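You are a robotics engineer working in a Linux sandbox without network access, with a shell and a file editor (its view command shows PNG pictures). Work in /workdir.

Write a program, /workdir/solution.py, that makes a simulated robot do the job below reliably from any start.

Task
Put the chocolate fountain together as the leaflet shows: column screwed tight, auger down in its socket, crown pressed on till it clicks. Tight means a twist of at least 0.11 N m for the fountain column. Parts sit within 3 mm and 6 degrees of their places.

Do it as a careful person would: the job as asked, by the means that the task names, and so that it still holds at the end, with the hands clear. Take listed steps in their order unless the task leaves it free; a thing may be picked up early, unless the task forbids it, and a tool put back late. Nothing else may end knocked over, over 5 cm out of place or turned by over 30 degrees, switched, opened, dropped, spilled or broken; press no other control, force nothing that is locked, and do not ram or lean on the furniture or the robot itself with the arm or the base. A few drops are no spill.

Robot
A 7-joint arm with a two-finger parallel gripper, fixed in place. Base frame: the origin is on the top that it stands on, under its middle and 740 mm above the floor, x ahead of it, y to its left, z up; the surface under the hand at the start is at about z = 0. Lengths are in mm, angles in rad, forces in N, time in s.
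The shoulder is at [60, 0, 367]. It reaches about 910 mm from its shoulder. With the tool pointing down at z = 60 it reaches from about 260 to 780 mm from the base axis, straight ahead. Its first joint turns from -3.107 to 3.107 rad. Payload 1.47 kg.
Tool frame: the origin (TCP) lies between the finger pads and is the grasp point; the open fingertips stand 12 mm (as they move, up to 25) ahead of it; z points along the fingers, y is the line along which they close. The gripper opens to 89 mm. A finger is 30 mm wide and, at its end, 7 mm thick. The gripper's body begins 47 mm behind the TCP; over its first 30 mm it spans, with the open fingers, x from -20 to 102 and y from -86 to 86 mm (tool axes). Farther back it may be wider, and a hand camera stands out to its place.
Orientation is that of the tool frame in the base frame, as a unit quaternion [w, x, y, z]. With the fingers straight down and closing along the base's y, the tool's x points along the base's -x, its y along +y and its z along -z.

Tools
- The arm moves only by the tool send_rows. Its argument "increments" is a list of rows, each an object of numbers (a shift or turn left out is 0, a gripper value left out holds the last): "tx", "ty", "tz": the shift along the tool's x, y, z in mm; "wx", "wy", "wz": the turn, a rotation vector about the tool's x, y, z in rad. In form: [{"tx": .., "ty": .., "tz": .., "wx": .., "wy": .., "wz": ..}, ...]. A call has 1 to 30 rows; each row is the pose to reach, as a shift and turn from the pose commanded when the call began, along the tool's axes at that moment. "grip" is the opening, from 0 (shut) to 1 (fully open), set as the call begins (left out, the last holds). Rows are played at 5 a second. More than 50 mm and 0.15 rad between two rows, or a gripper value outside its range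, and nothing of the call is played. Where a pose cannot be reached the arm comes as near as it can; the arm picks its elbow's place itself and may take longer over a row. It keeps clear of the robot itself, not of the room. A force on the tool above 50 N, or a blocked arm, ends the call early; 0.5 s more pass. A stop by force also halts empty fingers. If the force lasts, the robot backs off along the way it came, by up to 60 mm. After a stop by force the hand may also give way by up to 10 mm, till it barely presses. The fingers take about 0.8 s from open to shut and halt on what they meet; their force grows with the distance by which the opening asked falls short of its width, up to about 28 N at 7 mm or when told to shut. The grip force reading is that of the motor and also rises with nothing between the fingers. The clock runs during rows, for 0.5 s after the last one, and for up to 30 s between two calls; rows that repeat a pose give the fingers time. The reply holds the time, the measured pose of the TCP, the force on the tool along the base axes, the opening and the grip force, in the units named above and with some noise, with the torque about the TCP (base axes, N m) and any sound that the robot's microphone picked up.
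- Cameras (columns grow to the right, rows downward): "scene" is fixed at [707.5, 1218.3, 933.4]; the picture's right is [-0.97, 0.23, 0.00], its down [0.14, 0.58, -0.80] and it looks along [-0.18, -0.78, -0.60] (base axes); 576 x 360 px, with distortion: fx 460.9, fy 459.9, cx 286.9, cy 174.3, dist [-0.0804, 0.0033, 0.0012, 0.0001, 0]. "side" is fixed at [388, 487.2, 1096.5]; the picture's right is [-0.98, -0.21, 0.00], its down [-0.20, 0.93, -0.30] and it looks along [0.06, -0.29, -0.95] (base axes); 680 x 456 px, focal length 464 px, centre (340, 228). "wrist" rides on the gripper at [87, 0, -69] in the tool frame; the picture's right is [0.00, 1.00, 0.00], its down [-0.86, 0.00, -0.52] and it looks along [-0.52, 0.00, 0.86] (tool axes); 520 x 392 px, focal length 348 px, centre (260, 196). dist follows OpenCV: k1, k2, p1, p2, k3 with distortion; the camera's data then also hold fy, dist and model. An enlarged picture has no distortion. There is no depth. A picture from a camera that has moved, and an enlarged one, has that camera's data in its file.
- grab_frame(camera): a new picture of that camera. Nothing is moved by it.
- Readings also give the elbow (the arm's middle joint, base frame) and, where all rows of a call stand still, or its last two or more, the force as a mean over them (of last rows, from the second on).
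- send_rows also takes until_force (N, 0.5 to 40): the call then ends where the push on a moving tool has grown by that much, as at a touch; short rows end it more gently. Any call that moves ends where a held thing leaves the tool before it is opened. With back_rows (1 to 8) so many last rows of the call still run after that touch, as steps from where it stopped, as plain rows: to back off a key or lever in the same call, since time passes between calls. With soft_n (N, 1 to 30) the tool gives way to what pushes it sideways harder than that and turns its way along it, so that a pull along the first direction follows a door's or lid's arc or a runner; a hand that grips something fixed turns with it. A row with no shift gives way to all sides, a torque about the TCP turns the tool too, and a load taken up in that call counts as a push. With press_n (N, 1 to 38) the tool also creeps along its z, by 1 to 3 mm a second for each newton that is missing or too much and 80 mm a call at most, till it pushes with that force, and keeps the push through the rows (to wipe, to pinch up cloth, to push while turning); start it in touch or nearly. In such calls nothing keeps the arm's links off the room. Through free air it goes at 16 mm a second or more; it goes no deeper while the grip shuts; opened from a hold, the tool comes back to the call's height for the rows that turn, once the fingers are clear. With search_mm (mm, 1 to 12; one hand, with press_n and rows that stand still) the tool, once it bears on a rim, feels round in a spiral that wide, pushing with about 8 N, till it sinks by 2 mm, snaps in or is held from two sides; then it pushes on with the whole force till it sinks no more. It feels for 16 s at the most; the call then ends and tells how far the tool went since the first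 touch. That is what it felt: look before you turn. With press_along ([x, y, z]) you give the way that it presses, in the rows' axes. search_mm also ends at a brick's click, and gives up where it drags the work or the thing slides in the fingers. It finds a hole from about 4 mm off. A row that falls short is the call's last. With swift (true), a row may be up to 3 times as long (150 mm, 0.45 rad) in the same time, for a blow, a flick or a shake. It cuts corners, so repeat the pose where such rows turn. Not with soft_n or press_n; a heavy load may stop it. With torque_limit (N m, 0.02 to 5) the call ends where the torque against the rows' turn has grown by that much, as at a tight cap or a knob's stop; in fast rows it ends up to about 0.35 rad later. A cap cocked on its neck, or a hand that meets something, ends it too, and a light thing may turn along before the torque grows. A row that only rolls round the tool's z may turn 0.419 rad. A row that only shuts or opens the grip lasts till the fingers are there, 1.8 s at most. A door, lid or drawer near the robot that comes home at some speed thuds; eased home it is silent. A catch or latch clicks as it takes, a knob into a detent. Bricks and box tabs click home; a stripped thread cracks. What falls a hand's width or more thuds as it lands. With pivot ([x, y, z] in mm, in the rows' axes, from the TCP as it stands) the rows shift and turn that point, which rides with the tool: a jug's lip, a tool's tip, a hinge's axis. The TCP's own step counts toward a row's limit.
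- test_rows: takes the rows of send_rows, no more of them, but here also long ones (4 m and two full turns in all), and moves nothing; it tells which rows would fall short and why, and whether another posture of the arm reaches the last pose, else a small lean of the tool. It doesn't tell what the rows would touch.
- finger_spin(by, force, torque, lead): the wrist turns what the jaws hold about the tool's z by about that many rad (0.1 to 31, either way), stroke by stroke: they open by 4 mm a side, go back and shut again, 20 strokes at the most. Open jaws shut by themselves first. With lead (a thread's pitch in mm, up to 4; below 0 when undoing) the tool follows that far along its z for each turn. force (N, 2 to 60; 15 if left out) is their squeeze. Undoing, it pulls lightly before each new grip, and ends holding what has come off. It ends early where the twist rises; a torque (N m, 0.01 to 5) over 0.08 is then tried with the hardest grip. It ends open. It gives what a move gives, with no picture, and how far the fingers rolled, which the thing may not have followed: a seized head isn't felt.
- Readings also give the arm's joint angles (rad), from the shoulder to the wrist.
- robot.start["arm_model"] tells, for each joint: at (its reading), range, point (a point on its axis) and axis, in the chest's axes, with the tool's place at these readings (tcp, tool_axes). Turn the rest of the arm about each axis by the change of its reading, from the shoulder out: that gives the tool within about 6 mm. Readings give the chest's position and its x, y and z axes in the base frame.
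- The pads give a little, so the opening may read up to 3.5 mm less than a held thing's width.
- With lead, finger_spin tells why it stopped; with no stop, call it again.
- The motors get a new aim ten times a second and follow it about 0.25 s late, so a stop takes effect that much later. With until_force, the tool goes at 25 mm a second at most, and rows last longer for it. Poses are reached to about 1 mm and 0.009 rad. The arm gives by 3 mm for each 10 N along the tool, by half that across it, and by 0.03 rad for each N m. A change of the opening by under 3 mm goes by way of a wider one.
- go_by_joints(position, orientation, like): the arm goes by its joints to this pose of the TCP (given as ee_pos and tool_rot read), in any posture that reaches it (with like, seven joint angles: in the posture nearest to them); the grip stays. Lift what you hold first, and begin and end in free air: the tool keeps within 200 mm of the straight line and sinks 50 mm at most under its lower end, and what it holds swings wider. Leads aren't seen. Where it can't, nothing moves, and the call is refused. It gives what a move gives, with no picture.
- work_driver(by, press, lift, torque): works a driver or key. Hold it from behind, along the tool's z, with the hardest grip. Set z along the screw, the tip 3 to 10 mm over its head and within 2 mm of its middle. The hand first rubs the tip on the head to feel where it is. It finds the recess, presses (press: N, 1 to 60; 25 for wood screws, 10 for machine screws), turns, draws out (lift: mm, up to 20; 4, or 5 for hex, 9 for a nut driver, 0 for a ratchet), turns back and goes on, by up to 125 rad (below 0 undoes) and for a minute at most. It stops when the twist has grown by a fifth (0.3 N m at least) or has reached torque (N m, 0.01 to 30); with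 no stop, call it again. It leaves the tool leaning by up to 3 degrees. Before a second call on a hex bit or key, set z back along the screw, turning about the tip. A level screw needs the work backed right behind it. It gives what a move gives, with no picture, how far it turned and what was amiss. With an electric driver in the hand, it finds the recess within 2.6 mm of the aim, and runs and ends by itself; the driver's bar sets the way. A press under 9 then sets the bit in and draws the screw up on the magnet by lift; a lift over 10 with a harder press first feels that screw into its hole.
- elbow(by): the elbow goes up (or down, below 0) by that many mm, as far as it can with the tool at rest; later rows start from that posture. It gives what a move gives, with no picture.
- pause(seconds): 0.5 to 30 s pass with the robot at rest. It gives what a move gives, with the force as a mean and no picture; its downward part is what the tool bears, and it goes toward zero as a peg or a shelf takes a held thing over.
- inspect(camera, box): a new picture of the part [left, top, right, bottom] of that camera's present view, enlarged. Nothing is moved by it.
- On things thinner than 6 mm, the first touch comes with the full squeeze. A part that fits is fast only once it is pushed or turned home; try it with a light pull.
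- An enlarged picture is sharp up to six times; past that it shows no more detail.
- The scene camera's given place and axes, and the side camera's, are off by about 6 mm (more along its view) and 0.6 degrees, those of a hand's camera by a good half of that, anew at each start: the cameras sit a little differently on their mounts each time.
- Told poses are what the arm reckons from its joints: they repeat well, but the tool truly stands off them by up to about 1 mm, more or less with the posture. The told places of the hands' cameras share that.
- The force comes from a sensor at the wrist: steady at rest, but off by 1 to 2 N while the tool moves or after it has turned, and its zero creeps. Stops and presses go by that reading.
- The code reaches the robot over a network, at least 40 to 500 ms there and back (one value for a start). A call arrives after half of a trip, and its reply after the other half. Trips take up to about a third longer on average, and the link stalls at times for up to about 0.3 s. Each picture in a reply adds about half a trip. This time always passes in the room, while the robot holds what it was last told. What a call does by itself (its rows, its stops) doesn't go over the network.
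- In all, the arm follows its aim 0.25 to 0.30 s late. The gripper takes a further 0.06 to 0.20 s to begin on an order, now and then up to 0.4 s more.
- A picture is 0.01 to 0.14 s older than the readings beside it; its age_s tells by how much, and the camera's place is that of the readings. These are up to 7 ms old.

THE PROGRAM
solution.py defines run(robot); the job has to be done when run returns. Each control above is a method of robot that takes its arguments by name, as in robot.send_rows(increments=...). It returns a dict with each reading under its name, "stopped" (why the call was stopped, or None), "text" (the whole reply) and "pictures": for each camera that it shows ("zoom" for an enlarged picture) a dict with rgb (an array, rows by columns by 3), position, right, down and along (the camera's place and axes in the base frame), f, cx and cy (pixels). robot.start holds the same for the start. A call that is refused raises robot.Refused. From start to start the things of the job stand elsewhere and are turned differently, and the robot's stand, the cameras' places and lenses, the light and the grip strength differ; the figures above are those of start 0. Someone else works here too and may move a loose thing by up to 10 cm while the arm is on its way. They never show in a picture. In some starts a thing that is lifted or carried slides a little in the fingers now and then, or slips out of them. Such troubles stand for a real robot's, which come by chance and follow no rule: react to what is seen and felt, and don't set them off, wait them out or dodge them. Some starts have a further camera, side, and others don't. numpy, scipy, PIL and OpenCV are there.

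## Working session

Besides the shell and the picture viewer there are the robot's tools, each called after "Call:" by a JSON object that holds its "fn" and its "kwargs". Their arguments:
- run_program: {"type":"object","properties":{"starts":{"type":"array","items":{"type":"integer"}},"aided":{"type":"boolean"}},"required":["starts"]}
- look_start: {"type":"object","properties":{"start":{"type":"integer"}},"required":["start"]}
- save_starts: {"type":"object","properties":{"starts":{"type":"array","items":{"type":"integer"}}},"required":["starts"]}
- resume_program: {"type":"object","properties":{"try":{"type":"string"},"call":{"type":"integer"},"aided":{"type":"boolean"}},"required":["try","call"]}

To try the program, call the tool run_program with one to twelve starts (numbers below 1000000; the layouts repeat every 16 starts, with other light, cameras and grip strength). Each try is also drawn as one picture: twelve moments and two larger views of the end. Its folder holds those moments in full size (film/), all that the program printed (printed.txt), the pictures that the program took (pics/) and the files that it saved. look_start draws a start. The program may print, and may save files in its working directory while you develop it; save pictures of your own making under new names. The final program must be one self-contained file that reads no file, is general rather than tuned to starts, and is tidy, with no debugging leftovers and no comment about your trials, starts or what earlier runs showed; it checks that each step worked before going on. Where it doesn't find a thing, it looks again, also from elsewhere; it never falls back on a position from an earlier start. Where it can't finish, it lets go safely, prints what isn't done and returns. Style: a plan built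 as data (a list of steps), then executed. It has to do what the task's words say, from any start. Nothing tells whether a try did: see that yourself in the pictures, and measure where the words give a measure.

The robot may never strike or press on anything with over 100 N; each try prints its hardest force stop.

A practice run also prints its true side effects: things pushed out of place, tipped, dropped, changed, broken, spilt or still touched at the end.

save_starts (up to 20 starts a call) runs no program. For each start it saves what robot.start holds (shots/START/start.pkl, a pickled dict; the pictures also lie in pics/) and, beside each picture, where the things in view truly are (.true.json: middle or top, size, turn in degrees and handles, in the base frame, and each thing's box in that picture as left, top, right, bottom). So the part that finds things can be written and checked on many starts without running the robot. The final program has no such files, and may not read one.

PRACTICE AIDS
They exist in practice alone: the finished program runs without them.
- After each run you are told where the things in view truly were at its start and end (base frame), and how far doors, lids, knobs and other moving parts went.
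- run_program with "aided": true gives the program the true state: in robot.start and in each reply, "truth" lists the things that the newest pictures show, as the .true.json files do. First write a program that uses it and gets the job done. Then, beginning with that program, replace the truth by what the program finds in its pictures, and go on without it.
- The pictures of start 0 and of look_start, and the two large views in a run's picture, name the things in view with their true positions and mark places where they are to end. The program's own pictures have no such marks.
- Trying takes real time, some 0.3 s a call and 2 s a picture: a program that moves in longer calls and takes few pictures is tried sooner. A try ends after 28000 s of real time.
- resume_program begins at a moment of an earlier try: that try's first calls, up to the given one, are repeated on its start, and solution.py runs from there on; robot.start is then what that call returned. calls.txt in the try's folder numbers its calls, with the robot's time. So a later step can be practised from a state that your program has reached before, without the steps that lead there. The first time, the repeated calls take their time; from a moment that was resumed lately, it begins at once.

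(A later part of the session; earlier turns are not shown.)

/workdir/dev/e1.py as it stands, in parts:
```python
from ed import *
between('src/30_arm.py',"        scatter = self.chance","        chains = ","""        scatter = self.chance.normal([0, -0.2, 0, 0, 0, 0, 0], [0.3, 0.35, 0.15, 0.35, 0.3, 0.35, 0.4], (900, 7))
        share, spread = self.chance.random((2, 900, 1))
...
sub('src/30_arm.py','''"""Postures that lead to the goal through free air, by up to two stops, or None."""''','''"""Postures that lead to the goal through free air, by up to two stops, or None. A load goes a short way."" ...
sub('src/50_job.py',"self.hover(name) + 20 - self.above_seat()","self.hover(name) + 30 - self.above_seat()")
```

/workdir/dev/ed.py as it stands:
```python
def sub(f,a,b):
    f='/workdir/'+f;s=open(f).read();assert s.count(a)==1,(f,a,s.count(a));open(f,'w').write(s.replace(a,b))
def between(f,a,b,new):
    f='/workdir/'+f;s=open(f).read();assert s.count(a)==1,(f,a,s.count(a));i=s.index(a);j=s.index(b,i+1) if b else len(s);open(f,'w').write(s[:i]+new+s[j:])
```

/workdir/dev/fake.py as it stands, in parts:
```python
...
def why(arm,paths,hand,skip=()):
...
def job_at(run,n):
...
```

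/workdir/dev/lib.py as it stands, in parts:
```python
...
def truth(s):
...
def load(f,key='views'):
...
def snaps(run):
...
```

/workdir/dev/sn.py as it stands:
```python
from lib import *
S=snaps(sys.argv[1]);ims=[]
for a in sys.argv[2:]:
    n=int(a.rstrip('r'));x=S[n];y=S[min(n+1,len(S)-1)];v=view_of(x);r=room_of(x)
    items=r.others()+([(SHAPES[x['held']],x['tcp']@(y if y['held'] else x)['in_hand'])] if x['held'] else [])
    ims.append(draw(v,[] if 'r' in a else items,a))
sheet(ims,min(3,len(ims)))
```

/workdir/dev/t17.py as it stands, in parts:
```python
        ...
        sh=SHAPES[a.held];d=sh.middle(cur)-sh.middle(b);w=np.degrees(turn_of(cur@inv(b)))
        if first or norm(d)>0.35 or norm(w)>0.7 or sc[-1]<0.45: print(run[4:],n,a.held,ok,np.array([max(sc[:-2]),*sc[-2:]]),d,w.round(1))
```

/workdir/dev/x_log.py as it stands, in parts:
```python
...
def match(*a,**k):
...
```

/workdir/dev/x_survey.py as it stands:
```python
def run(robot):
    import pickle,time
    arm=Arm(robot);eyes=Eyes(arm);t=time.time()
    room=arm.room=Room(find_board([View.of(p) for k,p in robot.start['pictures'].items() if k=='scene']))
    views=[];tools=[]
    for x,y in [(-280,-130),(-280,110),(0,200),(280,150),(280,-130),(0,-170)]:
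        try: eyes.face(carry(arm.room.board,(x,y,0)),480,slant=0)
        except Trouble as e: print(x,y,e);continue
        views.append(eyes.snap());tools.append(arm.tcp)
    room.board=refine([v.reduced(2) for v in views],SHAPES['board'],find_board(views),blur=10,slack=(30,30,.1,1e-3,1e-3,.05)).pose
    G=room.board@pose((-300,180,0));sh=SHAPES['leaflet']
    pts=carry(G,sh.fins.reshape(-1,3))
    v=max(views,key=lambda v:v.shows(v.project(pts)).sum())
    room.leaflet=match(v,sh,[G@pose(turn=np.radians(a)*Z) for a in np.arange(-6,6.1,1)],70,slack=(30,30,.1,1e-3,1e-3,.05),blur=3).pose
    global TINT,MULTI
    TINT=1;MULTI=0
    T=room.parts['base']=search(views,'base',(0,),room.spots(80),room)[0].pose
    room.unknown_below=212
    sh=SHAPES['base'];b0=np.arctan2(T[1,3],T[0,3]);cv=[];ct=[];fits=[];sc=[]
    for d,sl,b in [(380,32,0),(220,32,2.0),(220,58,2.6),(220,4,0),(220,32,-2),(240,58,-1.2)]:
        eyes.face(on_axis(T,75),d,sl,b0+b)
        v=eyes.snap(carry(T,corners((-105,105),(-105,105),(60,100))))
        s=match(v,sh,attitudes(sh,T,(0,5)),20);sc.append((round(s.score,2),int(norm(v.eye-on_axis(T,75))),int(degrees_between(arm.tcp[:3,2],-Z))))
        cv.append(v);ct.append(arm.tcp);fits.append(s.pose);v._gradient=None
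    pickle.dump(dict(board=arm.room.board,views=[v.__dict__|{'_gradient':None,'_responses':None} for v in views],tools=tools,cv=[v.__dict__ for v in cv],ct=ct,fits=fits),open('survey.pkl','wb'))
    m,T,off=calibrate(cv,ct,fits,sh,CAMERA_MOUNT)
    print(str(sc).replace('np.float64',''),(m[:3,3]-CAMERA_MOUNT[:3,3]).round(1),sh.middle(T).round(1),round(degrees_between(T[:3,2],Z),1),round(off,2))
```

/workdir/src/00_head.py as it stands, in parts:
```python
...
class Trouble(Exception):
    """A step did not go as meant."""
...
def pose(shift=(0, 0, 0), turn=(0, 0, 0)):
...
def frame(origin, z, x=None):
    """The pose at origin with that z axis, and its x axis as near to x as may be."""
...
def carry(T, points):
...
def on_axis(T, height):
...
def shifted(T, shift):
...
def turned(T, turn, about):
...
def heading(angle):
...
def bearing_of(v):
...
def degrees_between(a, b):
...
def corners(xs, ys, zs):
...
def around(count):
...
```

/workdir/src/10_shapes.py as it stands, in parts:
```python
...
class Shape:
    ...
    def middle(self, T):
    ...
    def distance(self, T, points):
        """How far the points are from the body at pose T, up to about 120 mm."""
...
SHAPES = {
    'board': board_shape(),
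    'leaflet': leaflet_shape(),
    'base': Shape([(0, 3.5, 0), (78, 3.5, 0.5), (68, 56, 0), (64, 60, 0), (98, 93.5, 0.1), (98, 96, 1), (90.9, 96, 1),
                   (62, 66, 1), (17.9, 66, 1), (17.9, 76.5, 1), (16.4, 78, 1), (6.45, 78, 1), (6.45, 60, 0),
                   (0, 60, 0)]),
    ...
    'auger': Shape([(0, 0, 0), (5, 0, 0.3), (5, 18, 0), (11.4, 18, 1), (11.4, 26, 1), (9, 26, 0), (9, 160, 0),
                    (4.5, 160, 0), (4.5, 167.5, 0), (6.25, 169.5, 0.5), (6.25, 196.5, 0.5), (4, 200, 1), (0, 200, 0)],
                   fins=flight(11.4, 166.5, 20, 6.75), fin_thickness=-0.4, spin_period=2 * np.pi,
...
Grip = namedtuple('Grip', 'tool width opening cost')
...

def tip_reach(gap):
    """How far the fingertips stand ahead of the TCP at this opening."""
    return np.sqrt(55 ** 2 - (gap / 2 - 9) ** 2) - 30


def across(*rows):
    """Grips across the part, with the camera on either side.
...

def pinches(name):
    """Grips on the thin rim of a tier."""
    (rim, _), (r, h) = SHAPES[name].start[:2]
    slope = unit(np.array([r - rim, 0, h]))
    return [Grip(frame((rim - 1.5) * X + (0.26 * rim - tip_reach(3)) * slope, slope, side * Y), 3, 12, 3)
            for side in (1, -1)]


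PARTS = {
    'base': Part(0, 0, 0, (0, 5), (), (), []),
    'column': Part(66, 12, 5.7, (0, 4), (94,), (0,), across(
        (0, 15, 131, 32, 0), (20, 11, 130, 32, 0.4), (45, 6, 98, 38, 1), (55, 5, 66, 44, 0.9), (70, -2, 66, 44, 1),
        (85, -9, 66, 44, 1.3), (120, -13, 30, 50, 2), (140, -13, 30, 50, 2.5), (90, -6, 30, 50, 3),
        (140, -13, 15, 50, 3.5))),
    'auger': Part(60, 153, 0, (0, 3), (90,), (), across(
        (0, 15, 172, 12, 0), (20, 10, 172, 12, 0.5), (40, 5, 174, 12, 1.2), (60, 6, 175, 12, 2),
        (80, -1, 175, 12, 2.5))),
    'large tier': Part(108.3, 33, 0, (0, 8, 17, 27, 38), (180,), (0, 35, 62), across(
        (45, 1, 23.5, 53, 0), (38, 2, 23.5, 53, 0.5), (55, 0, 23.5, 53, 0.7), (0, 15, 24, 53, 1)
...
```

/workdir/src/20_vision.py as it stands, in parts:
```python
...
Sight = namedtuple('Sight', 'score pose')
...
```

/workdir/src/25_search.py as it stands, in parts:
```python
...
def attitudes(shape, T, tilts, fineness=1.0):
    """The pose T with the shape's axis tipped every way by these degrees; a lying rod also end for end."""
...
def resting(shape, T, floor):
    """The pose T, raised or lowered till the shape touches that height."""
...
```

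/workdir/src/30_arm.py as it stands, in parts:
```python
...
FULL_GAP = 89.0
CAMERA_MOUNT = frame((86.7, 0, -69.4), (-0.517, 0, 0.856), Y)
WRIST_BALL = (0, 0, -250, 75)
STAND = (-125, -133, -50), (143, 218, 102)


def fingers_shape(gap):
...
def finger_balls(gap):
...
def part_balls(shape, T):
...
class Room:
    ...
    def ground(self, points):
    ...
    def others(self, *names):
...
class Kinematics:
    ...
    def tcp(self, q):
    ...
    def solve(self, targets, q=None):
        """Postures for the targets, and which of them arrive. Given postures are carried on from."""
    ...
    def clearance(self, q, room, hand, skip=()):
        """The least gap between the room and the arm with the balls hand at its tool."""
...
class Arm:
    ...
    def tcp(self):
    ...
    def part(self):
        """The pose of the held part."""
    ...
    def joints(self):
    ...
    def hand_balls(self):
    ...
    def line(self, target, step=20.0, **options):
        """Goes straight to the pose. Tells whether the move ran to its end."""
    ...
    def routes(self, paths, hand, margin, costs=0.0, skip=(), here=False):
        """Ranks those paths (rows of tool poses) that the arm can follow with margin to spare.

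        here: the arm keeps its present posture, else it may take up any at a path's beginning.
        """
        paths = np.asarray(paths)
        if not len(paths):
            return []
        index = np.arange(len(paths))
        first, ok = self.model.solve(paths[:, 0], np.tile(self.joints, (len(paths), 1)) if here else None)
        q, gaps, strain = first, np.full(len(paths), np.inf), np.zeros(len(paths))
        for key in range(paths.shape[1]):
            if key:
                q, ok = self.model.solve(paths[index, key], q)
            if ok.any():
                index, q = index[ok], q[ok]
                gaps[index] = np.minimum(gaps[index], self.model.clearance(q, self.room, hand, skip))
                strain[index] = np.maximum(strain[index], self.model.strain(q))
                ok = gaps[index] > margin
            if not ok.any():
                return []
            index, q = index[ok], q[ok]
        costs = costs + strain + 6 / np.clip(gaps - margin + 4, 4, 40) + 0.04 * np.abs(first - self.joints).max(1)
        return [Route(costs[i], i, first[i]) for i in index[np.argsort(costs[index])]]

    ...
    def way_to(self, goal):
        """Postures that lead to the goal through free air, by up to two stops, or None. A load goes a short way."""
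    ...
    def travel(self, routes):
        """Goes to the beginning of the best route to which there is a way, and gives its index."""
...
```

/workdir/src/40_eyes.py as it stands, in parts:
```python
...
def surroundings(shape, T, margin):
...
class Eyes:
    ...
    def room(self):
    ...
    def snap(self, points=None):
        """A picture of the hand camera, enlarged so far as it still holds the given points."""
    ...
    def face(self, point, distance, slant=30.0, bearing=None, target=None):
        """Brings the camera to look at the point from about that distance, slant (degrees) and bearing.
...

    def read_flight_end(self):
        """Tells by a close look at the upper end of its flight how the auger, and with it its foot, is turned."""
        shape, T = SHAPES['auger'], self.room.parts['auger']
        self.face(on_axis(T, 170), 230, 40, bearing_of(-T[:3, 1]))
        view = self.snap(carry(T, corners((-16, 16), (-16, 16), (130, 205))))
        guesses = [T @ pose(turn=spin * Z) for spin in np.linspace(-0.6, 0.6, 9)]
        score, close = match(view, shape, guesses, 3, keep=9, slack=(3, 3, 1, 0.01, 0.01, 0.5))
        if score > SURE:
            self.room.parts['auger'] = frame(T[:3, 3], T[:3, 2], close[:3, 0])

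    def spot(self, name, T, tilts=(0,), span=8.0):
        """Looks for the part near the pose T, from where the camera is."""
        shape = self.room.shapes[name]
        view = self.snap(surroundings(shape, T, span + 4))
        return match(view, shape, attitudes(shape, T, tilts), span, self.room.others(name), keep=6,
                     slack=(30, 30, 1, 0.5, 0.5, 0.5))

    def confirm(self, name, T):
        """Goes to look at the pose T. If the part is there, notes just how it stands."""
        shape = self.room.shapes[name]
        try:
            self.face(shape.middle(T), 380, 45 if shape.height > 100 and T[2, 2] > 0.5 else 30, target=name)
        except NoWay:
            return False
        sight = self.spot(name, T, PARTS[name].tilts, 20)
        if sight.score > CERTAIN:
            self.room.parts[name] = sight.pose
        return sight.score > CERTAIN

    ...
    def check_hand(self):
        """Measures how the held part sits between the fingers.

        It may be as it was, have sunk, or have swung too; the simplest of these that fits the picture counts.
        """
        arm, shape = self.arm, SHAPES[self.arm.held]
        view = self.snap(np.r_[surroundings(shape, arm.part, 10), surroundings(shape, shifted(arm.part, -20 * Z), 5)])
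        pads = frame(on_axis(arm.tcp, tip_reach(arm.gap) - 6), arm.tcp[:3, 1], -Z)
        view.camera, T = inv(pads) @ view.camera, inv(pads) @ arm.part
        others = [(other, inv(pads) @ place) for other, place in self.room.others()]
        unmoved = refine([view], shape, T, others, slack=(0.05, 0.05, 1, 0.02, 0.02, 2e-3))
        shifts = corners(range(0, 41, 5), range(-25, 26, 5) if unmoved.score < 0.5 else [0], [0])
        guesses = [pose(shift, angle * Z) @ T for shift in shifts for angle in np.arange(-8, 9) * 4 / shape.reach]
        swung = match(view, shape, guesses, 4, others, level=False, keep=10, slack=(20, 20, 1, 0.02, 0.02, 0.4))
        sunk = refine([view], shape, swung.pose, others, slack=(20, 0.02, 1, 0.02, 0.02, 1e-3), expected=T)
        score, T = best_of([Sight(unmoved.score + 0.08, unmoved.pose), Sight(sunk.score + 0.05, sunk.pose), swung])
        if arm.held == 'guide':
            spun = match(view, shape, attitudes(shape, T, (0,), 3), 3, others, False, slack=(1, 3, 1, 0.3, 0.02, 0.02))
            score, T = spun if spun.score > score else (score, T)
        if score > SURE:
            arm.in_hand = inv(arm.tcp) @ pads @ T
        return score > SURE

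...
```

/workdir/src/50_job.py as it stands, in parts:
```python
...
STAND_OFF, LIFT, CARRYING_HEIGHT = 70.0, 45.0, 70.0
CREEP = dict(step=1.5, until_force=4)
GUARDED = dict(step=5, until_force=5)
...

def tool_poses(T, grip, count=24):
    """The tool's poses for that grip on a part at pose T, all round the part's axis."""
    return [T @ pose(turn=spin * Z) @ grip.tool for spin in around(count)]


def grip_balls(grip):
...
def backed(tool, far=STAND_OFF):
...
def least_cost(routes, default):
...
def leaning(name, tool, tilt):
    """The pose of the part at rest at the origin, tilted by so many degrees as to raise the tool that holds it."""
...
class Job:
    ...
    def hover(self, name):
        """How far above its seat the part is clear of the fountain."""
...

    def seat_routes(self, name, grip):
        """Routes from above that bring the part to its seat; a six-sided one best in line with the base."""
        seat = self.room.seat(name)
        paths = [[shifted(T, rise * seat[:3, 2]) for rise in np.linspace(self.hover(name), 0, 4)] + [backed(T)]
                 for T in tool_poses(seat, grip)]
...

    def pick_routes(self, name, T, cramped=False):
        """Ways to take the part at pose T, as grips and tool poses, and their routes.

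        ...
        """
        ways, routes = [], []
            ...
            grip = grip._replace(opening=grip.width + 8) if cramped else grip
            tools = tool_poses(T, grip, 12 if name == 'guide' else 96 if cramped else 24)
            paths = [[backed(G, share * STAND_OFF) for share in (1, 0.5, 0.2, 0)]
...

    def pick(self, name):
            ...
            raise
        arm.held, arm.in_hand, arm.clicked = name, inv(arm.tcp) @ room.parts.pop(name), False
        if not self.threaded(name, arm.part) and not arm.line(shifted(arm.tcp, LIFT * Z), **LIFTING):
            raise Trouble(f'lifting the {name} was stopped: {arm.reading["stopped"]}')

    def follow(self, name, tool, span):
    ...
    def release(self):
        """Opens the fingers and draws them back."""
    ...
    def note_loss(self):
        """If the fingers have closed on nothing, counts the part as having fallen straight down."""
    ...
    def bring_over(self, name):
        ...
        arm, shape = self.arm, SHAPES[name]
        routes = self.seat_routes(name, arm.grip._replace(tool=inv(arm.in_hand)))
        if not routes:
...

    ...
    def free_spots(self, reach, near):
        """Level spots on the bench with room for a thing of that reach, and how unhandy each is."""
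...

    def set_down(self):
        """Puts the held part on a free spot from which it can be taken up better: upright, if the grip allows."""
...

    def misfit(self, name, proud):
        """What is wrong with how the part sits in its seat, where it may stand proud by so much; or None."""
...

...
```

```bash
cd /workdir/runs; for s in 132 143 138; do echo "#### $s"; sed -n '/picked auger/,/put on the large/p' 029_start$s/log.txt | grep -v fount | sed 's/send_rows//;s/None \[\]//' | cut -c1-170 | head -46; done
```

```text
#### 132
 306.8  picked auger None lean -20 gap 12.2
 308.0  hand#36 True 0.42 d [-16.9  -0.3  38. ] [ 0.4 -6.9  0.1] y-0.2 gap 12.2
 324.9  hand#38 True 0.49 d [-22.8  -0.2  48.4] [-0.2  0.2  0.1] y-0.4 gap 12.2
 335.3  hand#40 True 0.44 d [-16.5   1.9  36.8] [-0.4  0.3 -0.2] y1.5 gap 12.2
 358.3   call 174  stopped in row 10: TOUCH  [426.6, -213.7, 421.2] F [-0.2, 0.3, 0.8] M [-0.04, -0.01, 0.03] gap 12.2 
 358.3  lower ('auger', 0) False 17.2
 362.1  hand#42 True 0.47 d [ 14.3  -1.3 -28.5] [ 0.5 -0.   0.1] y0.2 gap 12.2
 369.6   call 183  stopped in row 8: TOUCH  [427.2, -213.9, 420.9] F [0.4, 0.5, 0.7] M [-0.03, 0.02, 0.01] gap 12.2 
 387.0   call 184  None  [427.8, -210.6, 420.2] F [0.6, -1.2, 3.4] M [-0.2, -0.11, 0.02] gap 12.2 
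 387.0  lower ('auger', 3) False 48.2
 389.7  hand#44 True 0.44 d [10.  -2.8 -8.4] [ 0.9  1.  -0.3] y-1.5 gap 12.2
 396.7   call 192  stopped in row 4: TOUCH  [430.7, -222.2, 419.4] F [-0.2, 0.2, -0.7] M [-0.03, 0.0, 0.02] gap 12.2 
 416.3   call 193  None  [429.4, -222.4, 393.5] F [-1.3, -0.7, 4.2] M [-0.14, 0.03, -0.05] gap 12.2 
 416.3  lower ('auger', 3) False 33.8
 419.0  hand#46 False 0.25 d [0. 0. 0.] [-0.  0.  0.] y1.2 gap 12.2
 426.6   call 201  stopped in row 4: TOUCH  [421.1, -207.2, 393.1] F [-2.3, -3.9, 2.1] M [-0.06, 0.09, -0.08] gap 11.9 
 443.6   call 202  None  [418.8, -207.3, 392.3] F [-1.4, -1.8, 5.3] M [-0.11, -0.11, 0.02] gap 11.9 
 443.6  lower ('auger', 3) False 32.0
 446.3  hand#48 True 0.45 d [ 0.   0.5 -0. ] [-0.2 -0.  -0.4] y1.7 gap 11.9
 453.4   call 210  stopped in row 4: TOUCH  [414.5, -202.1, 391.7] F [-2.8, -3.9, 2.9] M [-0.1, 0.04, 0.04] gap 11.9 
 471.3   call 211  None  [414.2, -208.9, 386.6] F [-1.3, -0.7, 3.7] M [-0.19, 0.05, 0.08] gap 11.9 
 471.3  lower ('auger', 5) False 25.9
 481.2  hand#49 True 0.47 d [-25.8  -1.3  52.4] [ 0.5 -0.  -0.7] y-0.1 gap 11.9
 486.4  hand#51 True 0.47 d [ 0.  -0.1  0. ] [ 0.2  0.  -0.5] y-0.2 gap 11.9
 513.0  lower ('auger', 0) False -5.0
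 515.7  hand#53 True 0.47 d [ 14.7   0.4 -37.4] [-0.1 -0.5  0. ] y0.2 gap 11.9
 524.6   call 233  stopped in row 15: TOUCH  [415.1, -201.0, 395.2] F [0.1, -0.8, 0.5] M [-0.17, -0.04, 0.03] gap 11.9 
 538.0   call 234  stopped in row 3: it sank and bears again, or is held from two sides  [411.9, -205.4, 388.8] F [0.1, 0.1, 1.2] M [-0.01, -0.04, 0.03] gap 11.9 
 538.0  lower ('auger', 3) False 10.2
 541.9  hand#55 True 0.43 d [ 15.7   0.2 -31.1] [-0.3 -0.   0.2] y-0.2 gap 11.9
 549.1   call 243  stopped in row 4: TOUCH  [422.2, -204.8, 396.5] F [-0.2, -1.2, 0.3] M [0.0, -0.06, 0.0] gap 11.9 
 566.4   call 244  None  [424.0, -203.9, 392.3] F [-1.8, -2.2, 4.5] M [-0.21, 0.19, -0.06] gap 11.9 
 566.4  lower ('auger', 3) False 48.8
 569.1  hand#57 True 0.4 d [0.1 1.3 0. ] [ 0.3  0.  -0.6] y0.7 gap 11.9
 576.8   call 252  stopped in row 3: TOUCH  [407.9, -197.8, 391.9] F [1.0, -0.6, 0.3] M [0.15, -0.2, 0.01] gap 11.9 
 590.4   call 253  stopped in row 3: it sank and bears again, or is held from two sides  [406.4, -205.3, 383.5] F [0.1, -0.1, 1.3] M [0.0, -0.1, 0.01] gap 11.9 
 590.4  lower ('auger', 3) False 39.9
 594.5  hand#59 True 0.42 d [-9.1 -0.7  8.4] [-0.1 -0.8 -0.2] y-1.3 gap 11.9
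 601.5   call 262  stopped in row 4: TOUCH  [399.5, -195.8, 390.3] F [0.4, -3.1, 0.6] M [-0.04, -0.01, -0.03] gap 11.9 
 618.8   call 263  None  [396.2, -198.9, 388.6] F [2.1, -2.0, 4.7] M [-0.09, -0.23, 0.03] gap 11.9 
 618.8  lower ('auger', 5) False 33.3
 628.2  hand#60 True 0.39 d [ 0.   0.8 -0. ] [-0.4  0.  -0.2] y0.3 gap 11.9
 642.6  hand#62 True 0.39 d [0.  0.4 0. ] [ 0.1 -0.   0.2] y0.8 gap 11.9
 653.3  hand#64 True 0.41 d [0.  0.5 0. ] [-0.1 -0.  -0.1] y1.2 gap 11.9
 676.8   call 288  stopped in row 27: TOUCH  [427.8, -211.0, 393.2] F [-1.3, -0.8, -0.1] M [-0.04, 0.04, 0.02] gap 11.9 
 676.8  lower ('auger', 0) False 37.9
#### 143
 288.9  picked auger None lean -20 gap 12.5
 290.0  hand#36 True 0.39 d [ 0.  -0.3  0. ] [-0.1  0.1  0.1] y0.9 gap 12.5
 303.5  hand#38 True 0.37 d [-0.1 -0.3 -0. ] [-0.1 -0.   0.4] y0.7 gap 12.5
 312.8  hand#40 True 0.38 d [-0.1  0.  -0. ] [-0.1 -0.   0.2] y0.7 gap 12.5
 342.3   call 167  stopped in row 18: TOUCH  [497.1, -276.9, 284.0] F [0.0, 0.0, 0.4] M [-0.02, 0.0, -0.01] gap 12.5 
 342.3  lower ('auger', 0) False 13.1
 345.6  hand#42 True 0.39 d [-0.   0.1 -0. ] [-0.2 -0.   0.4] y0.8 gap 12.5
 352.8   call 176  stopped in row 9: TOUCH  [497.7, -277.5, 284.0] F [-0.3, -0.4, 0.9] M [-0.03, -0.05, 0.01] gap 12.5 
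 370.0   call 177  None  [498.7, -274.9, 283.6] F [-1.0, -1.4, 5.9] M [-0.04, 0.0, -0.01] gap 12.5 
 370.0  lower ('auger', 3) False 12.8
 372.2  hand#44 True 0.3 d [-0.1 -0.8 -0. ] [ 0.2 -0.1 -0. ] y-0.1 gap 12.5
 379.0   call 185  stopped in row 4: TOUCH  [498.2, -275.5, 281.8] F [0.3, -0.3, -1.4] M [-0.09, -0.1, -0.01] gap 12.5 
 396.1   call 186  None  [496.9, -276.3, 275.7] F [0.0, -0.3, 5.1] M [-0.06, 0.04, -0.02] gap 12.5 
 396.1  lower ('auger', 3) False 4.9
 398.4  hand#46 True 0.32 d [ 0.1 -0.2  0. ] [0.1 0.1 0. ] y0.4 gap 12.5
 406.5   call 194  stopped in row 7: TOUCH  [497.3, -278.7, 270.5] F [-0.4, 0.3, 0.5] M [-0.09, 0.11, 0.0] gap 12.5 
 406.5  lower ('auger', 3) True -0.3
 425.1  measure#50 auger True [0.63, 0.63, 0.61, 0.46] 0.52 [ 0.8  0.7 -0.2] ax[-0.5 -0.5] t0.7 yaw-14 base [ 499.6 -280.2    9.6] ax[0.1 0. ] t0.1 yaw180
 425.1 == put on the large tier call 207
#### 138
 284.8  picked auger None lean 20 gap 12.4
 286.0  hand#36 True 0.53 d [-0.   0.3  0.1] [-0.2 -0.1 -0. ] y0.7 gap 12.4
 297.0  hand#38 True 0.5 d [-0.  -0.3  0.1] [ 0.  -0.  -0.3] y0.4 gap 12.4
 307.7  hand#40 True 0.52 d [0.  0.1 0. ] [-0.1 -0.  -0.2] y0.5 gap 12.4
 340.2   call 170  stopped in row 27: TOUCH  [547.8, 157.5, 271.5] F [0.5, 0.2, 0.6] M [-0.03, -0.02, -0.01] gap 12.0 
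 340.2  lower ('auger', 0) True 0.7
 359.0  measure#44 auger True [0.62, 0.71, 0.5, 0.57] 0.62 [ 0.3 -0.2  0.1] ax[-0.2  0.1] t0.2 yaw-8 base [552.5 155.3   9.7] ax[-0.1  0.1] t0.1 yaw-134
 359.0 == put on the large tier call 183
```

```bash
cd /workdir/runs; ls 029_start132; for r in 02[6-9]_*; do m=$(grep 'measure#.* auger' $r/log.txt | tail -1 | sed -E 's/.*True (\[[^]]*\] [0-9.]+).* yaw(-?[0-9]+) base.*yaw(-?[0-9]+)/\1 rel \2 base \3/'); echo "$r $m $(grep -h 'picked auger' $r/log.txt | tail -1 | cut -c26-)"; done; grep -l auger 029_start132/*.* 
```

```text
calls.txt
d
film
film.png
log.txt
pics
printed.txt
snaps.pkl
solution.py
026_start103  
026_start106   lean -20 gap 12.2
026_start108   lean 20 gap 12.0
026_start98   lean 20 gap 12.5
027_start102 [0.64, 0.66, 0.51, 0.55] 0.62 rel -61 base 133  lean 20 gap 12.5
027_start104 [0.69, 0.7, 0.53, 0.49] 0.5 rel -24 base -86  lean -20 gap 12.4
027_start109 [0.68, 0.71, 0.49, 0.54] 0.5 rel 27 base 6  lean -20 gap 12.5
027_start119  
027_start96 [0.7, 0.76, 0.68, 0.52] 0.55 rel -60 base -135  lean 20 gap 12.3
027_start99 [0.72, 0.8, 0.54, 0.43] 0.47 rel 5 base -180  lean 20 gap 12.4
028_start101 [0.63, 0.64, 0.6, 0.48] 0.5 rel 58 base -0  lean 20 gap 12.5
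028_start102 [0.64, 0.67, 0.47, 0.53] 0.54 rel 161 base 134  lean 20 gap 12.5
028_start107 [0.64, 0.74, 0.53, 0.45] 0.45 rel 6 base 178  lean 20 gap 12.4
028_start119 [0.64, 0.75, 0.47, 0.48] 0.46 rel -64 base 179  lean -20 gap 12.5
028_start122 [0.62, 0.63, 0.55, 0.57] 0.62 rel 153 base 72  lean -20 gap 12.4
028_start124 [0.72, 0.7, 0.64, 0.6] 0.67 rel -122 base 180  lean 80 gap 12.0
029_start129   lean -20 gap 12.5
029_start130   lean 20 gap 12.4
029_start132 [0.69, 0.74, 0.57, 0.53] 0.6 rel -124 base -180  lean -20 gap 12.2
029_start133 [0.68, 0.7, 0.51, 0.55] 0.57 rel 60 base -0  lean 20 gap 12.3
029_start137 [0.7, 0.76, 0.63, 0.62] 0.66 rel -57 base 179  lean 20 gap 12.0
029_start138 [0.62, 0.71, 0.5, 0.57] 0.62 rel -8 base -134  lean 20 gap 12.4
029_start142   lean 20 gap 12.3
029_start143 [0.63, 0.63, 0.61, 0.46] 0.52 rel -14 base 180  lean -20 gap 12.5
029_start132/log.txt
029_start132/printed.txt
029_start132/snaps.pkl
029_start132/solution.py
```

```bash
cd /workdir/dev; python3 sn.py 029_start132 36 38 40; cp ../v/a.png ../v/b.png; python3 sn.py 029_start143 33 48 50; python3 -c "
import cv2,numpy as np
cv2.imwrite('../v/a.png',np.vstack([cv2.imread('../v/b.png'),cv2.imread('../v/a.png')]))"
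```

```text
(no output)
```

View /workdir/v/a.png

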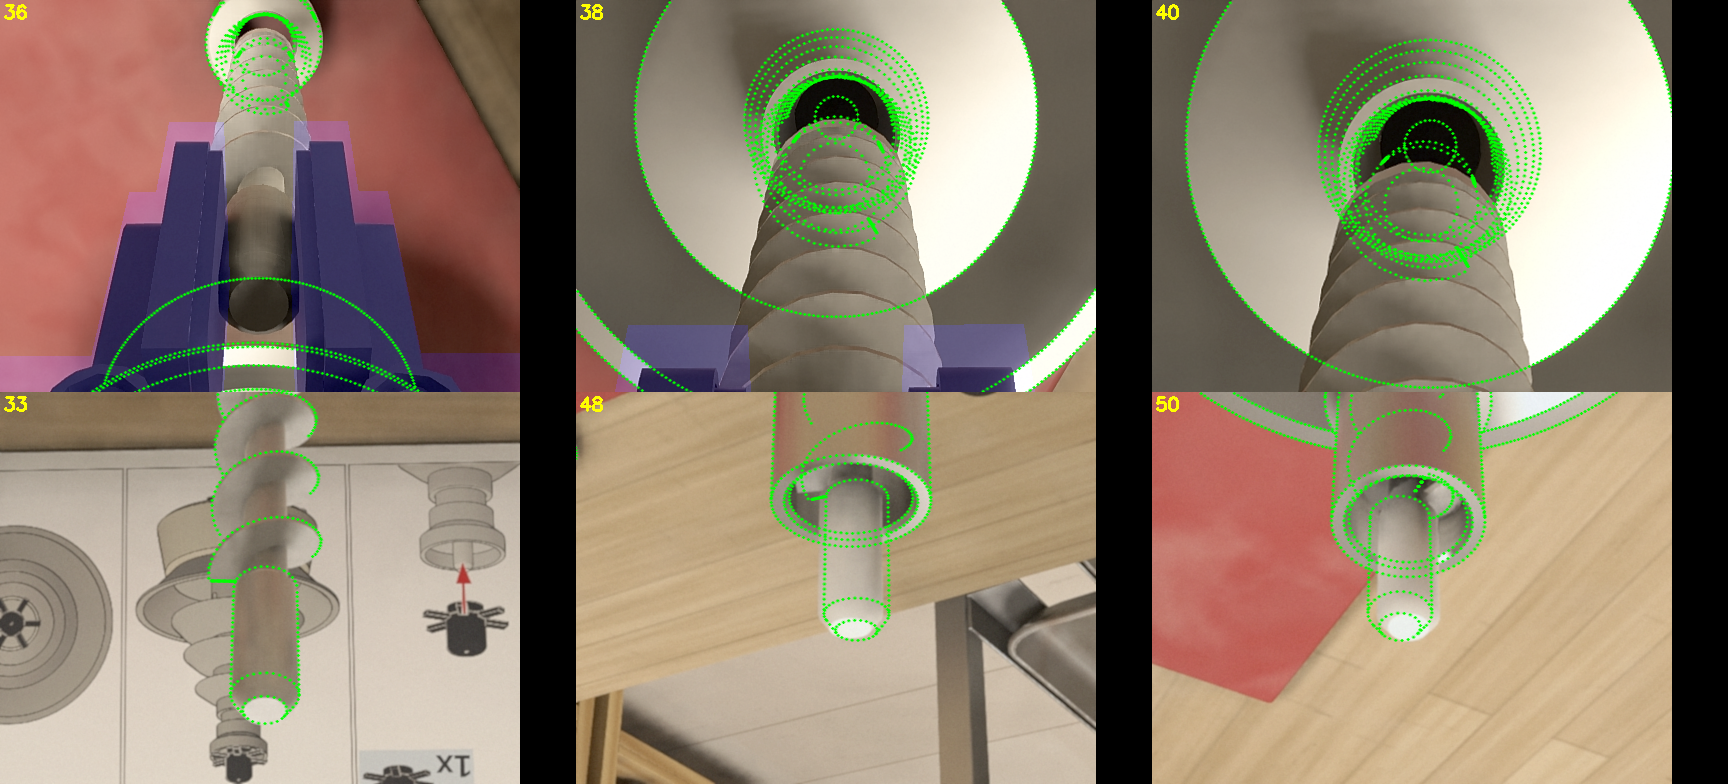

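```bash
cd /workdir/dev; cat > t15.py <<'EOF'
from lib import *
import re
for name in ('auger','guide','column','crown','small tier','medium tier','large tier'):
  o=[]
  for run in sorted(glob.glob('../runs/02[5-9]_*')):
    run=run.split('/')[-1];S=pickle.load(open(f'../runs/{run}/snaps.pkl','rb'))
    xs=[x for x in S if x['held']==name]
    t=truth(int(run.split('start')[1])).get(name)
    if not xs or not t: continue
    x=xs[0];a=(np.degrees(bearing_of(x['tcp'][:3,1]))-t['yaw']+15)%30-15
    if norm(x['tcp'][:2,3]-t['centre'][:2])>25: continue
    o.append((abs(round(a)),x['gap'],xs[-1]['gap']))
  print(name,sorted(o))
EOF
python3 t15.py
```

```text
auger [(0, 12.2, 11.9), (0, 12.3, 12.3), (0, 12.4, 12.4), (0, 12.4, 12.4), (0, 12.5, 12.5), (0, 12.5, 12.5), (1, 12.3, 12.3), (1, 12.4, 12.4), (1, 12.5, 12.0), (1, 12.5, 12.5), (1, 12.5, 12.5), (2, 12.2, 12.2), (2, 12.3, 12.3), (2, 12.4, 12.4), (2, 12.4, 12.4), (2, 12.5, 12.5), (2, 12.5, 12.5), (3, 12.4, 12.4), (3, 12.5, 12.5), (5, 12.5, 12.5), (8, 12.3, 12.3), (9, 12.3, 12.0), (9, 12.5, 12.5), (12, 12.0, 12.0), (14, 11.9, 11.9), (15, 12.0, 12.0)]
guide [(0, 23.7, 23.7), (0, 23.9, 23.9), (0, 23.9, 23.9), (0, 23.9, 23.9), (0, 23.9, 23.9), (0, 24.0, 24.0), (0, 24.0, 24.0), (0, 24.1, 23.1), (0, 24.1, 24.1), (0, 24.1, 24.1), (0, 24.1, 24.8), (0, 24.1, 24.8), (0, 24.8, 24.8), (0, 24.8, 24.8), (0, 24.8, 24.8), (0, 25.0, 25.0), (1, 23.9, 23.9), (1, 23.9, 23.9), (1, 24.0, 23.6), (15, 24.1, 24.1)]
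column [(1, 42.8, 42.4), (1, 42.9, 42.4), (2, 31.9, 31.5), (2, 31.9, 31.9), (2, 43.2, 43.2), (3, 31.9, 31.9), (3, 32.0, 32.0), (3, 32.0, 32.0), (3, 32.0, 32.0), (6, 31.6, 31.6), (6, 31.7, 31.7), (7, 31.6, 31.6), (8, 31.6, 31.6), (8, 31.7, 31.7), (10, 31.2, 30.8), (12, 30.8, 30.8), (12, 31.4, 31.4), (13, 31.2, 31.2), (14, 30.7, 30.7), (14, 30.7, 30.7), (15, 30.8, 30.8), (15, 30.8, 30.8), (15, 30.8, 30.8)]
crown [(1, 54.0, 54.0), (2, 53.4, 53.4), (2, 53.5, 53.5), (2, 53.5, 53.5), (2, 53.6, 53.6), (2, 53.6, 53.6), (4, 53.6, 53.6), (4, 53.6, 53.6), (4, 53.6, 53.6), (7, 53.2, 53.2), (10, 0.0, 53.5), (10, 52.0, 52.0), (10, 52.8, 52.8), (11, 52.8, 52.8), (12, 52.0, 52.0), (13, 52.4, 52.0), (13, 52.4, 52.4), (13, 52.6, 52.6), (14, 52.1, 52.1), (15, 51.9, 51.7)]
small tier [(0, 40.7, 40.7), (0, 40.7, 40.7), (0, 40.8, 40.8), (2, 40.8, 40.8), (3, 40.9, 40.9), (4, 40.9, 40.9), (5, 40.9, 40.9), (6, 40.9, 40.9), (7, 40.9, 40.9), (7, 41.0, 41.0), (8, 40.3, 40.3), (8, 40.5, 40.5), (8, 40.5, 40.5), (9, 40.3, 40.3), (9, 40.3, 40.9), (9, 40.4, 40.4), (9, 40.4, 40.4), (10, 40.3, 40.3), (10, 40.4, 39.6), (13, 39.6, 39.6)]
medium tier [(1, 46.7, 46.7), (1, 46.8, 46.8), (1, 46.8, 46.8), (1, 46.8, 46.8), (2, 46.8, 46.8), (4, 46.8, 46.8), (4, 46.9, 46.9), (5, 46.8, 46.8), (6, 46.8, 46.8), (7, 46.5, 45.9), (8, 46.4, 45.2), (9, 46.3, 46.3), (10, 45.9, 45.9), (10, 46.4, 45.6), (11, 46.1, 46.1), (14, 45.5, 45.5), (14, 45.5, 45.5), (15, 45.4, 45.4), (15, 45.6, 45.6)]
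large tier [(2, 52.7, 52.7), (3, 52.7, 52.7), (3, 52.8, 52.8), (3, 52.9, 52.9), (4, 52.7, 52.7), (4, 52.9, 52.9), (5, 52.8, 52.8), (6, 52.8, 52.8), (7, 51.9, 51.1), (7, 52.4, 52.4), (8, 52.4, 52.4), (9, 52.0, 52.8), (11, 51.5, 51.5), (11, 51.9, 51.2), (11, 52.0, 51.2), (11, 52.0, 52.0), (11, 52.1, 52.1), (12, 51.2, 51.2), (12, 51.5, 51.5), (12, 51.5, 51.5), (13, 51.2, 51.2), (13, 51.7, 51.7)]
```

```bash
cd /workdir/dev; cat > t15.py <<'EOF'
from fake import *
for n in (36,38):
    job=job_at('029_start142',n);a=job.arm;name='auger'
    print(a.joints,a.part[:3,3],a.model.clearance(a.joints,a.room,a.hand_balls()),a.tcp[:3,2],a.tcp[:3,0])
    routes=job.seat_routes(name,a.grip._replace(tool=inv(a.in_hand)))
    for r in routes[:8]: print(round(r.cost,2),r.index,r.joints,a.model.clearance(r.joints,a.room,a.hand_balls()),a.way_to(r.joints) is not None)
    q=a.joints[None]
    for up in range(0,200,20):
        o=[]
        for fw in (0,30,60,120):
            q,ok=a.model.solve(shifted(a.tcp,up*Z-fw*a.room.board[:3,1])[None],a.joints[None]);o.append((bool(ok[0]),round(a.model.clearance(q,a.room,a.hand_balls())[0]),round(a.model.clearance(q,a.room,finger_balls(12))[0])))
        print(up,o)
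print(a.model.limits)
EOF
python3 t15.py
```

```text
[-0.37  0.71 -0.05  1.3  -0.33  1.01 -1.83] [ 664.9  -329.67   54.62] [13.52] [ 0.01 -0.34 -0.94] [-0.01  0.94 -0.34]
0 [(True, 14, 97), (True, 14, 115), (True, 36, 120), (True, 43, 133)]
20 [(True, 33, 97), (True, 34, 115), (True, 48, 120), (True, 56, 135)]
40 [(True, 53, 98), (True, 53, 115), (True, 59, 120), (True, 56, 140)]
60 [(True, 73, 99), (True, 73, 115), (True, 65, 120), (True, 62, 144)]
80 [(True, 93, 101), (True, 80, 115), (True, 72, 120), (True, 69, 144)]
100 [(True, 90, 102), (True, 89, 115), (True, 82, 120), (True, 79, 144)]
120 [(True, 83, 103), (True, 101, 115), (True, 95, 120), (True, 93, 144)]
140 [(True, 77, 105), (True, 106, 115), (True, 110, 120), (True, 108, 144)]
160 [(True, 75, 107), (True, 105, 117), (True, 120, 120), (True, 125, 144)]
180 [(True, 75, 107), (True, 105, 134), (True, 121, 158), (True, 139, 150)]
[-0.37  0.69 -0.05  1.25 -0.32  1.07 -1.86] [ 665.53 -330.69   84.71] [43.18] [ 0.01 -0.34 -0.94] [-0.01  0.94 -0.34]
0 [(True, 43, 97), (True, 43, 115), (True, 55, 119), (True, 57, 138)]
20 [(True, 63, 98), (True, 63, 115), (True, 62, 119), (True, 59, 143)]
40 [(True, 83, 99), (True, 78, 115), (True, 70, 119), (True, 66, 143)]
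60 [(True, 93, 101), (True, 85, 115), (True, 77, 119), (True, 74, 143)]
80 [(True, 85, 102), (True, 96, 115), (True, 89, 119), (True, 86, 143)]
100 [(True, 79, 104), (True, 108, 115), (True, 103, 119), (True, 100, 143)]
120 [(True, 75, 105), (True, 105, 115), (True, 119, 119), (True, 116, 143)]
140 [(True, 74, 106), (True, 104, 132), (True, 121, 157), (True, 134, 149)]
160 [(False, 74, 106), (True, 104, 132), (True, 121, 159), (True, 141, 151)]
180 [(False, 77, 99), (False, 104, 124), (True, 121, 152), (True, 145, 153)]
[[-3.05 -2.02 -3.05 -0.05 -3.05 -1.66 -3.05]
 [ 3.05  2.06  3.05  3.16  3.05  3.11  3.05]]
```

```bash
cd /workdir/dev; cat > t15.py <<'EOF'
from fake import *
job=job_at('029_start142',38);a=job.arm;name='auger'
seat=job.room.seat(name)
for grip in (a.grip,a.grip._replace(tool=inv(a.in_hand))):
    paths = [[shifted(T, rise * seat[:3, 2]) for rise in np.linspace(job.hover(name), 0, 4)] + [backed(T)] for T in tool_poses(seat, grip)]
    why(a,paths,grip_balls(grip),(name,));print(grip.tool[:3,3])
for run in ('029_start142','029_start132','029_start143','029_start129','028_start122','027_start104'):
    job=job_at(run,32)
    print(run,[(round(least_cost(job.seat_routes(name,g),99),1)) for g in PARTS[name].grips])
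    ways,routes=job.pick_routes(name,job.room.parts[name]);d={}
    for r in routes: d.setdefault(int(r.index)//24,round(float(r.cost),1))
    print(d)
EOF
python3 t15.py | sed 's/np.float64//g'
```

```text
0 121 138 131 123 115 108  96  84  73  70  79  59  68  77  89  82  67  55  47  45  50  61  78  99
1 115 115 115 115 114 107  96  85  75  72  80  62  71  79  90  82  68  59  51  49  53  63  78  98
2  66  66  66  66  66  66  66  66  66  66  66  66  66  66  66  66  66  59  55  52  55  64  66  66
3   1   1   1   1   1   1   1   1   1   1   -   1   1   1   1   1   1   1   1   1   1   1   1   1
4  70  70  70  70  70  70  70  70  70  69  70  58  68  70  70  65  47  36  32  30  35  48  67  70
[ -4.43   0.   200.55]
0  96  84  74  70  79  59  68  77  90  82  68  55  47  46  50  62  78  99 121 138 131 123 115 108
1  97  85  76  72  80  63  71  79  91  82  68  60  52  49  53  63  79  98 115 115 115 115 114 107
2  66  66  66  66  66  66  66  66  66  66  66  60  55  52  56  65  66  66  66  66  66  66  66  66
3   0   0   0   0   -   0   0   0   0   0   0   0   0   0   0   0   0   0   0   0   0   0   0   0
4  69  69  69  69  69  58  69  69  69  66  48  37  33  31  36  49  67  69  69  69  69  69  69  69
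[ -0.15  -4.49 199.77]
029_start142 [99, (1.5), (1.5), (1.1), (1.2), (1.0), (1.2), (1.2), (1.3)]
{2: 2.2, 1: 2.2, 3: 2.6, 4: 2.7, 5: 3.5, 6: 3.7, 7: 4.3, 8: 4.5, 0: 19.5}
029_start132 [99, (1.5), (1.5), (1.0), (1.2), (1.0), (1.2), (1.2), (1.4)]
{1: 2.2, 2: 2.2, 3: 2.6, 4: 2.9, 5: 3.4, 6: 3.7, 7: 4.2, 8: 4.5, 0: 19.2}
029_start143 [99, (1.5), (1.5), (1.1), (1.2), (1.1), (1.2), (1.2), (1.4)]
{1: 2.2, 2: 2.3, 3: 2.7, 4: 2.7, 5: 3.5, 6: 3.7, 7: 4.3, 8: 4.4}
029_start129 [99, (1.5), (1.5), (1.0), (1.1), (1.1), (1.1), (1.2), (1.3)]
{2: 2.2, 1: 2.3, 3: 2.6, 4: 2.7, 6: 3.5, 5: 3.5, 7: 4.3, 8: 4.4, 0: 19.2}
028_start122 [(1.4), (1.5), (1.5), (1.2), (1.2), (1.1), (1.1), (1.3), (1.3)]
{2: 2.2, 1: 2.3, 4: 2.6, 3: 2.8, 6: 3.7, 5: 3.7, 7: 4.4, 8: 4.4}
027_start104 [(1.4), (1.5), (1.5), (1.1), (1.1), (1.1), (1.1), (1.2), (1.2)]
{0: 2.0, 2: 2.2, 1: 2.3, 4: 2.5, 3: 2.8, 6: 3.6, 5: 3.6, 8: 4.3, 7: 4.4}
```

```bash
cd /workdir/dev && cat > e.py <<'EOF'
from ed import *
sub('src/10_shapes.py',"(6.25, 169.5, 0.5), (6.25, 196.5, 0.5), (4, 200, 1)","(6.25, 169.5, 1), (6.25, 196.5, 3), (4, 200, 2)")
sub('src/10_shapes.py',"""across(
        (0, 15, 172, 12, 0), (20, 10, 172, 12, 0.5), (40, 5, 174, 12, 1.2), (60, 6, 175, 12, 2),
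        (80, -1, 175, 12, 2.5))),""","""on_flats(across(
        (0, 15, 173.5, 12, 0), (20, 10, 173, 12, 0.3), (40, 5, 174, 12, 1.2), (60, 6, 175, 12, 2),
        (80, -1, 175, 12, 2.5), (90, -7, 18, 23, 3), (90, -7, 75, 23, 3), (90, -7, 130, 23, 3)))),""")
sub('src/10_shapes.py','''def pinches(''','''def on_flats(grips):
    """The auger's grips, turned onto the flats of its head. Those where the camera looks along it are awkward."""
    return [Grip(pose(turn=np.pi / 12 * Z) @ tool, width, opening, cost + 2 * (abs((tool @ CAMERA_MOUNT)[0, 3]) < 70))
            for tool, width, opening, cost in grips]


def pinches(''')
sub('src/30_arm.py',"CAMERA_MOUNT = frame((86.7, 0, -69.4), (-0.517, 0, 0.856), Y)\n","")
sub('src/10_shapes.py',"""

def tip_reach""","""
CAMERA_MOUNT = frame((86.7, 0, -69.4), (-0.517, 0, 0.856), Y)


def tip_reach""")
sub('src/50_job.py','''def tool_poses(T, grip, count=24):''','''def tool_poses(T, grip, count=24):''')
between('src/50_job.py','    def seat_routes','    def pick_routes','''    def seat_routes(self, name, grip, margin=1.5):
        """Routes from above that bring the part to its seat; a six-sided one in line with the base."""
        seat = self.room.seat(name)
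        paths = [[shifted(T, rise * seat[:3, 2]) for rise in np.linspace(self.hover(name), 0, 4)] + [backed(T)]
                 for T in tool_poses(seat, grip, 6 if SHAPES[name].spin_period else 24)]
        return self.arm.routes(paths, grip_balls(grip), margin, skip=(name,))

''')
sub('src/50_job.py',"12 if name == 'guide' else 96 if cramped else 24)","96 if cramped and name != 'guide' else 12 if SHAPES[name].spin_period else 24)")
sub('src/50_job.py',"arm.grip._replace(tool=inv(arm.in_hand)))","arm.grip._replace(tool=inv(arm.in_hand)), -0.5)")
between('src/50_job.py','    def set_down','    def misfit','''    def resting_places(self, name):
        """Groups of poses in which the held part may be left, with their costs, the better groups first."""
        room = self.room
        spots, costs = self.free_spots(SHAPES[name].reach, room.board[:3, 3])
        for tilt in PARTS[name].rights + PARTS[name].fallen:
            T = leaning(name, inv(self.arm.in_hand), tilt)
            places = [pose(spot + room.ground(spot) * Z, spin * Z) @ T for spot, spin in product(spots, around(12))]
            yield places, np.repeat(costs, 12), tilt in PARTS[name].fallen
        if name == 'auger':
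            yield [room.parts['holder'] @ pose(turn=spin * Z) for spin in around(12)], 0.0, False

    def set_down(self):
        """Puts the held part on a free spot from which it can be taken up better: upright, if the grip allows."""
        arm, name = self.arm, self.arm.held
        for places, costs, fallen in self.resting_places(name):
            tools = [place @ inv(arm.in_hand) for place in places]
            paths = [[shifted(G, STAND_OFF * Z), G, backed(G)] for G in tools]
            routes = arm.routes(paths, grip_balls(arm.grip), 1.5, costs)[:25]
            if fallen:
                routes.sort(key=lambda way: way.cost + least_cost(self.pick_routes(name, places[way.index])[1], 99))
            with suppress(NoWay):
                tool = tools[arm.travel(routes)]
                self.note_loss()
                if arm.line(shifted(tool, 10 * Z), **GUARDED):
                    arm.line(shifted(tool, -8 * Z), **CREEP)
                self.release()
                T = self.room.parts[name]
                T = T if fallen else pose(SHAPES[name].middle(T))
                self.room.parts[name] = resting(SHAPES[name], T, self.room.ground(T[:3, 3]))
                return
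        raise Trouble(f'there is no place to put the {name} down')

''')
sub('src/50_job.py',"""        arm.held, arm.in_hand, arm.clicked = name, inv(arm.tcp) @ room.parts.pop(name), False
""","""        arm.held, arm.in_hand, arm.clicked = name, inv(arm.tcp) @ room.parts.pop(name), False
        if name == 'auger' and norm(arm.part[:3, 3] - room.parts['holder'][:3, 3]) < 10:
            room.parts['holder'] = pose(arm.part[:3, 3])
""")
between('src/40_eyes.py','    def read_flight_end','    def confirm','''    def read_flight_end(self):
        """Tells by the upper end of its flight how the auger is turned. Looks closely till two looks agree."""
        shape, T = SHAPES['auger'], self.room.parts['auger']
        guesses, turns = [T @ pose(turn=spin * Z) for spin in np.linspace(-0.6, 0.6, 9)], [T[:3, 0]]
        for side in (-1.6, -2.3, -0.9, 1.2):
            self.face(on_axis(T, 170), 230, 40, bearing_of(T[:3, :3] @ heading(side)))
            view = self.snap(carry(T, corners((-16, 16), (-16, 16), (130, 205))))
            turn = match(view, shape, guesses, 3, keep=9, slack=(3, 3, 1, 0.01, 0.01, 0.5)).pose[:3, 0]
            if any(degrees_between(turn, earlier) < 4 for earlier in turns):
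                self.room.parts['auger'] = frame(T[:3, 3], T[:3, 2], turn)
                return
            turns.append(turn)

    def spot(self, name, T, tilts=(0,), span=8.0):
        """Looks for the part near the pose T, from where the camera is. It cannot have sunk into the bench."""
        shape = self.room.shapes[name]
        view = self.snap(surroundings(shape, T, span + 4))
        score, T = match(view, shape, attitudes(shape, T, tilts), span, self.room.others(name), keep=6,
                         slack=(30, 30, 1, 0.5, 0.5, 0.5))
        floor = self.room.ground(part_balls(shape, T)[:, :3]).min()
        sunk, to_eye = max(0.0, resting(shape, T, floor)[2, 3] - T[2, 3] - 0.5), view.eye - shape.middle(T)
        return Sight(score, shifted(T, sunk * to_eye / max(to_eye[2], norm(to_eye) / 2)))

''')
sub('src/40_eyes.py',"""        swung = match(view, shape, guesses, 4,""","""        faces = carry(inv(pads) @ arm.tcp, corners((-12, 0, 12), [arm.gap / 2], tip_reach(arm.gap) - np.arange(0, 31, 6)))
        guesses = [T] + [guess for guess in guesses if shape.distance(guess, faces).min() < 3]
        swung = match(view, shape, guesses, 4,""")
sub('src/30_arm.py',"""        q, gaps, strain = first, np.full(len(paths), np.inf), np.zeros(len(paths))
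""","""        q, gaps, strain = first, np.zeros(paths.shape[:2]), np.zeros(len(paths))
""")
sub('src/30_arm.py',"""                gaps[index] = np.minimum(gaps[index], self.model.clearance(q, self.room, hand, skip))
""","""                gaps[index, key] = self.model.clearance(q, self.room, hand, skip)
""")
sub('src/30_arm.py',"ok = gaps[index] > margin","ok = gaps[index, key] > margin")
sub('src/30_arm.py',"""        costs = costs + strain + 6 / np.clip(gaps - margin + 4, 4, 40) + 0.04""","""        tightness = 5 / np.clip(gaps - margin + 4, 4, 40)
        costs = costs + strain + tightness.max(1) + tightness.mean(1) + 0.04""")
EOF
python3 e.py; sed -i 's/np.array(\[max(sc\[:-2\]),\*sc\[-2:\]\])/np.array([sc[0],max(sc[1:11]),sc[11]])/; s/ or sc\[-1\]<0.45/ or max(sc)<0.4/' t17.py; python3 t17.py 029_start132 029_start143 029_start138 029_start129 028_start122 028_start119 027_start104 027_start109 028_start124| grep auger | head -50
```

```text
start132 36 auger True [0.3  0.31 0.3 ] [-0.05 -0.1  -0.04] [0.2 0.2 0.5]
start132 38 auger True [0.38 0.45 0.18] [-0.02  0.44 -0.01] [0.3 0.  0.2]
start132 42 auger True [0.39 0.5  0.42] [ 2.64  0.06 13.35] [-0.2 -8.8 -0.1]
start132 44 auger True [0.34 0.46 0.31] [ 1.35 -1.29 19.11] [0.3 2.7 0.3]
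start132 46 auger True [0.34 0.61 0.28] [ -8.65   0.97 -12.02] [-0.6  8.4 -0.4]
start132 48 auger True [0.32 0.64 0.36] [ 1.89 -0.08 -0.46] [ 0.1 -0.1  0. ]
start132 49 auger True [0.47 0.71 0.38] [  5.46  -0.06 -19.31] [ 0.1 -0.8 -0. ]
start132 55 auger True [0.29 0.53 0.28] [ 5.32  0.07 16.58] [ 0.3 -8.3  0. ]
start132 57 auger True [0.27 0.47 0.26] [ 2.54 -0.33  2.43] [ 0.2  1.5 -0. ]
start132 59 auger True [0.3  0.52 0.29] [-4.57 -0.79 -0.15] [ 0.2 -1.4  0.2]
start132 60 auger True [0.27 0.48 0.31] [-5.25  0.44 -5.29] [-0.3  8.  -0.2]
start132 62 auger True [0.56 0.65 0.55] [-1.27  0.43  3.24] [-0.2  1.  -0.1]
start132 66 auger True [0.36 0.59 0.27] [-5.45  0.2  20.75] [-0.1  0.8 -0.1]Traceback (most recent call last):
  File "/workdir/dev/t17.py", line 18, in <module>
    if first or norm(d)>0.35 or norm(w)>0.7 or max(sc)<0.4: print(run[4:],n,a.held,ok,np.array([sc[0],max(sc[1:11]),sc[11]]),d,w.round(1))
                                                                                                                    ~~^^^^
IndexError: list index out of range
```

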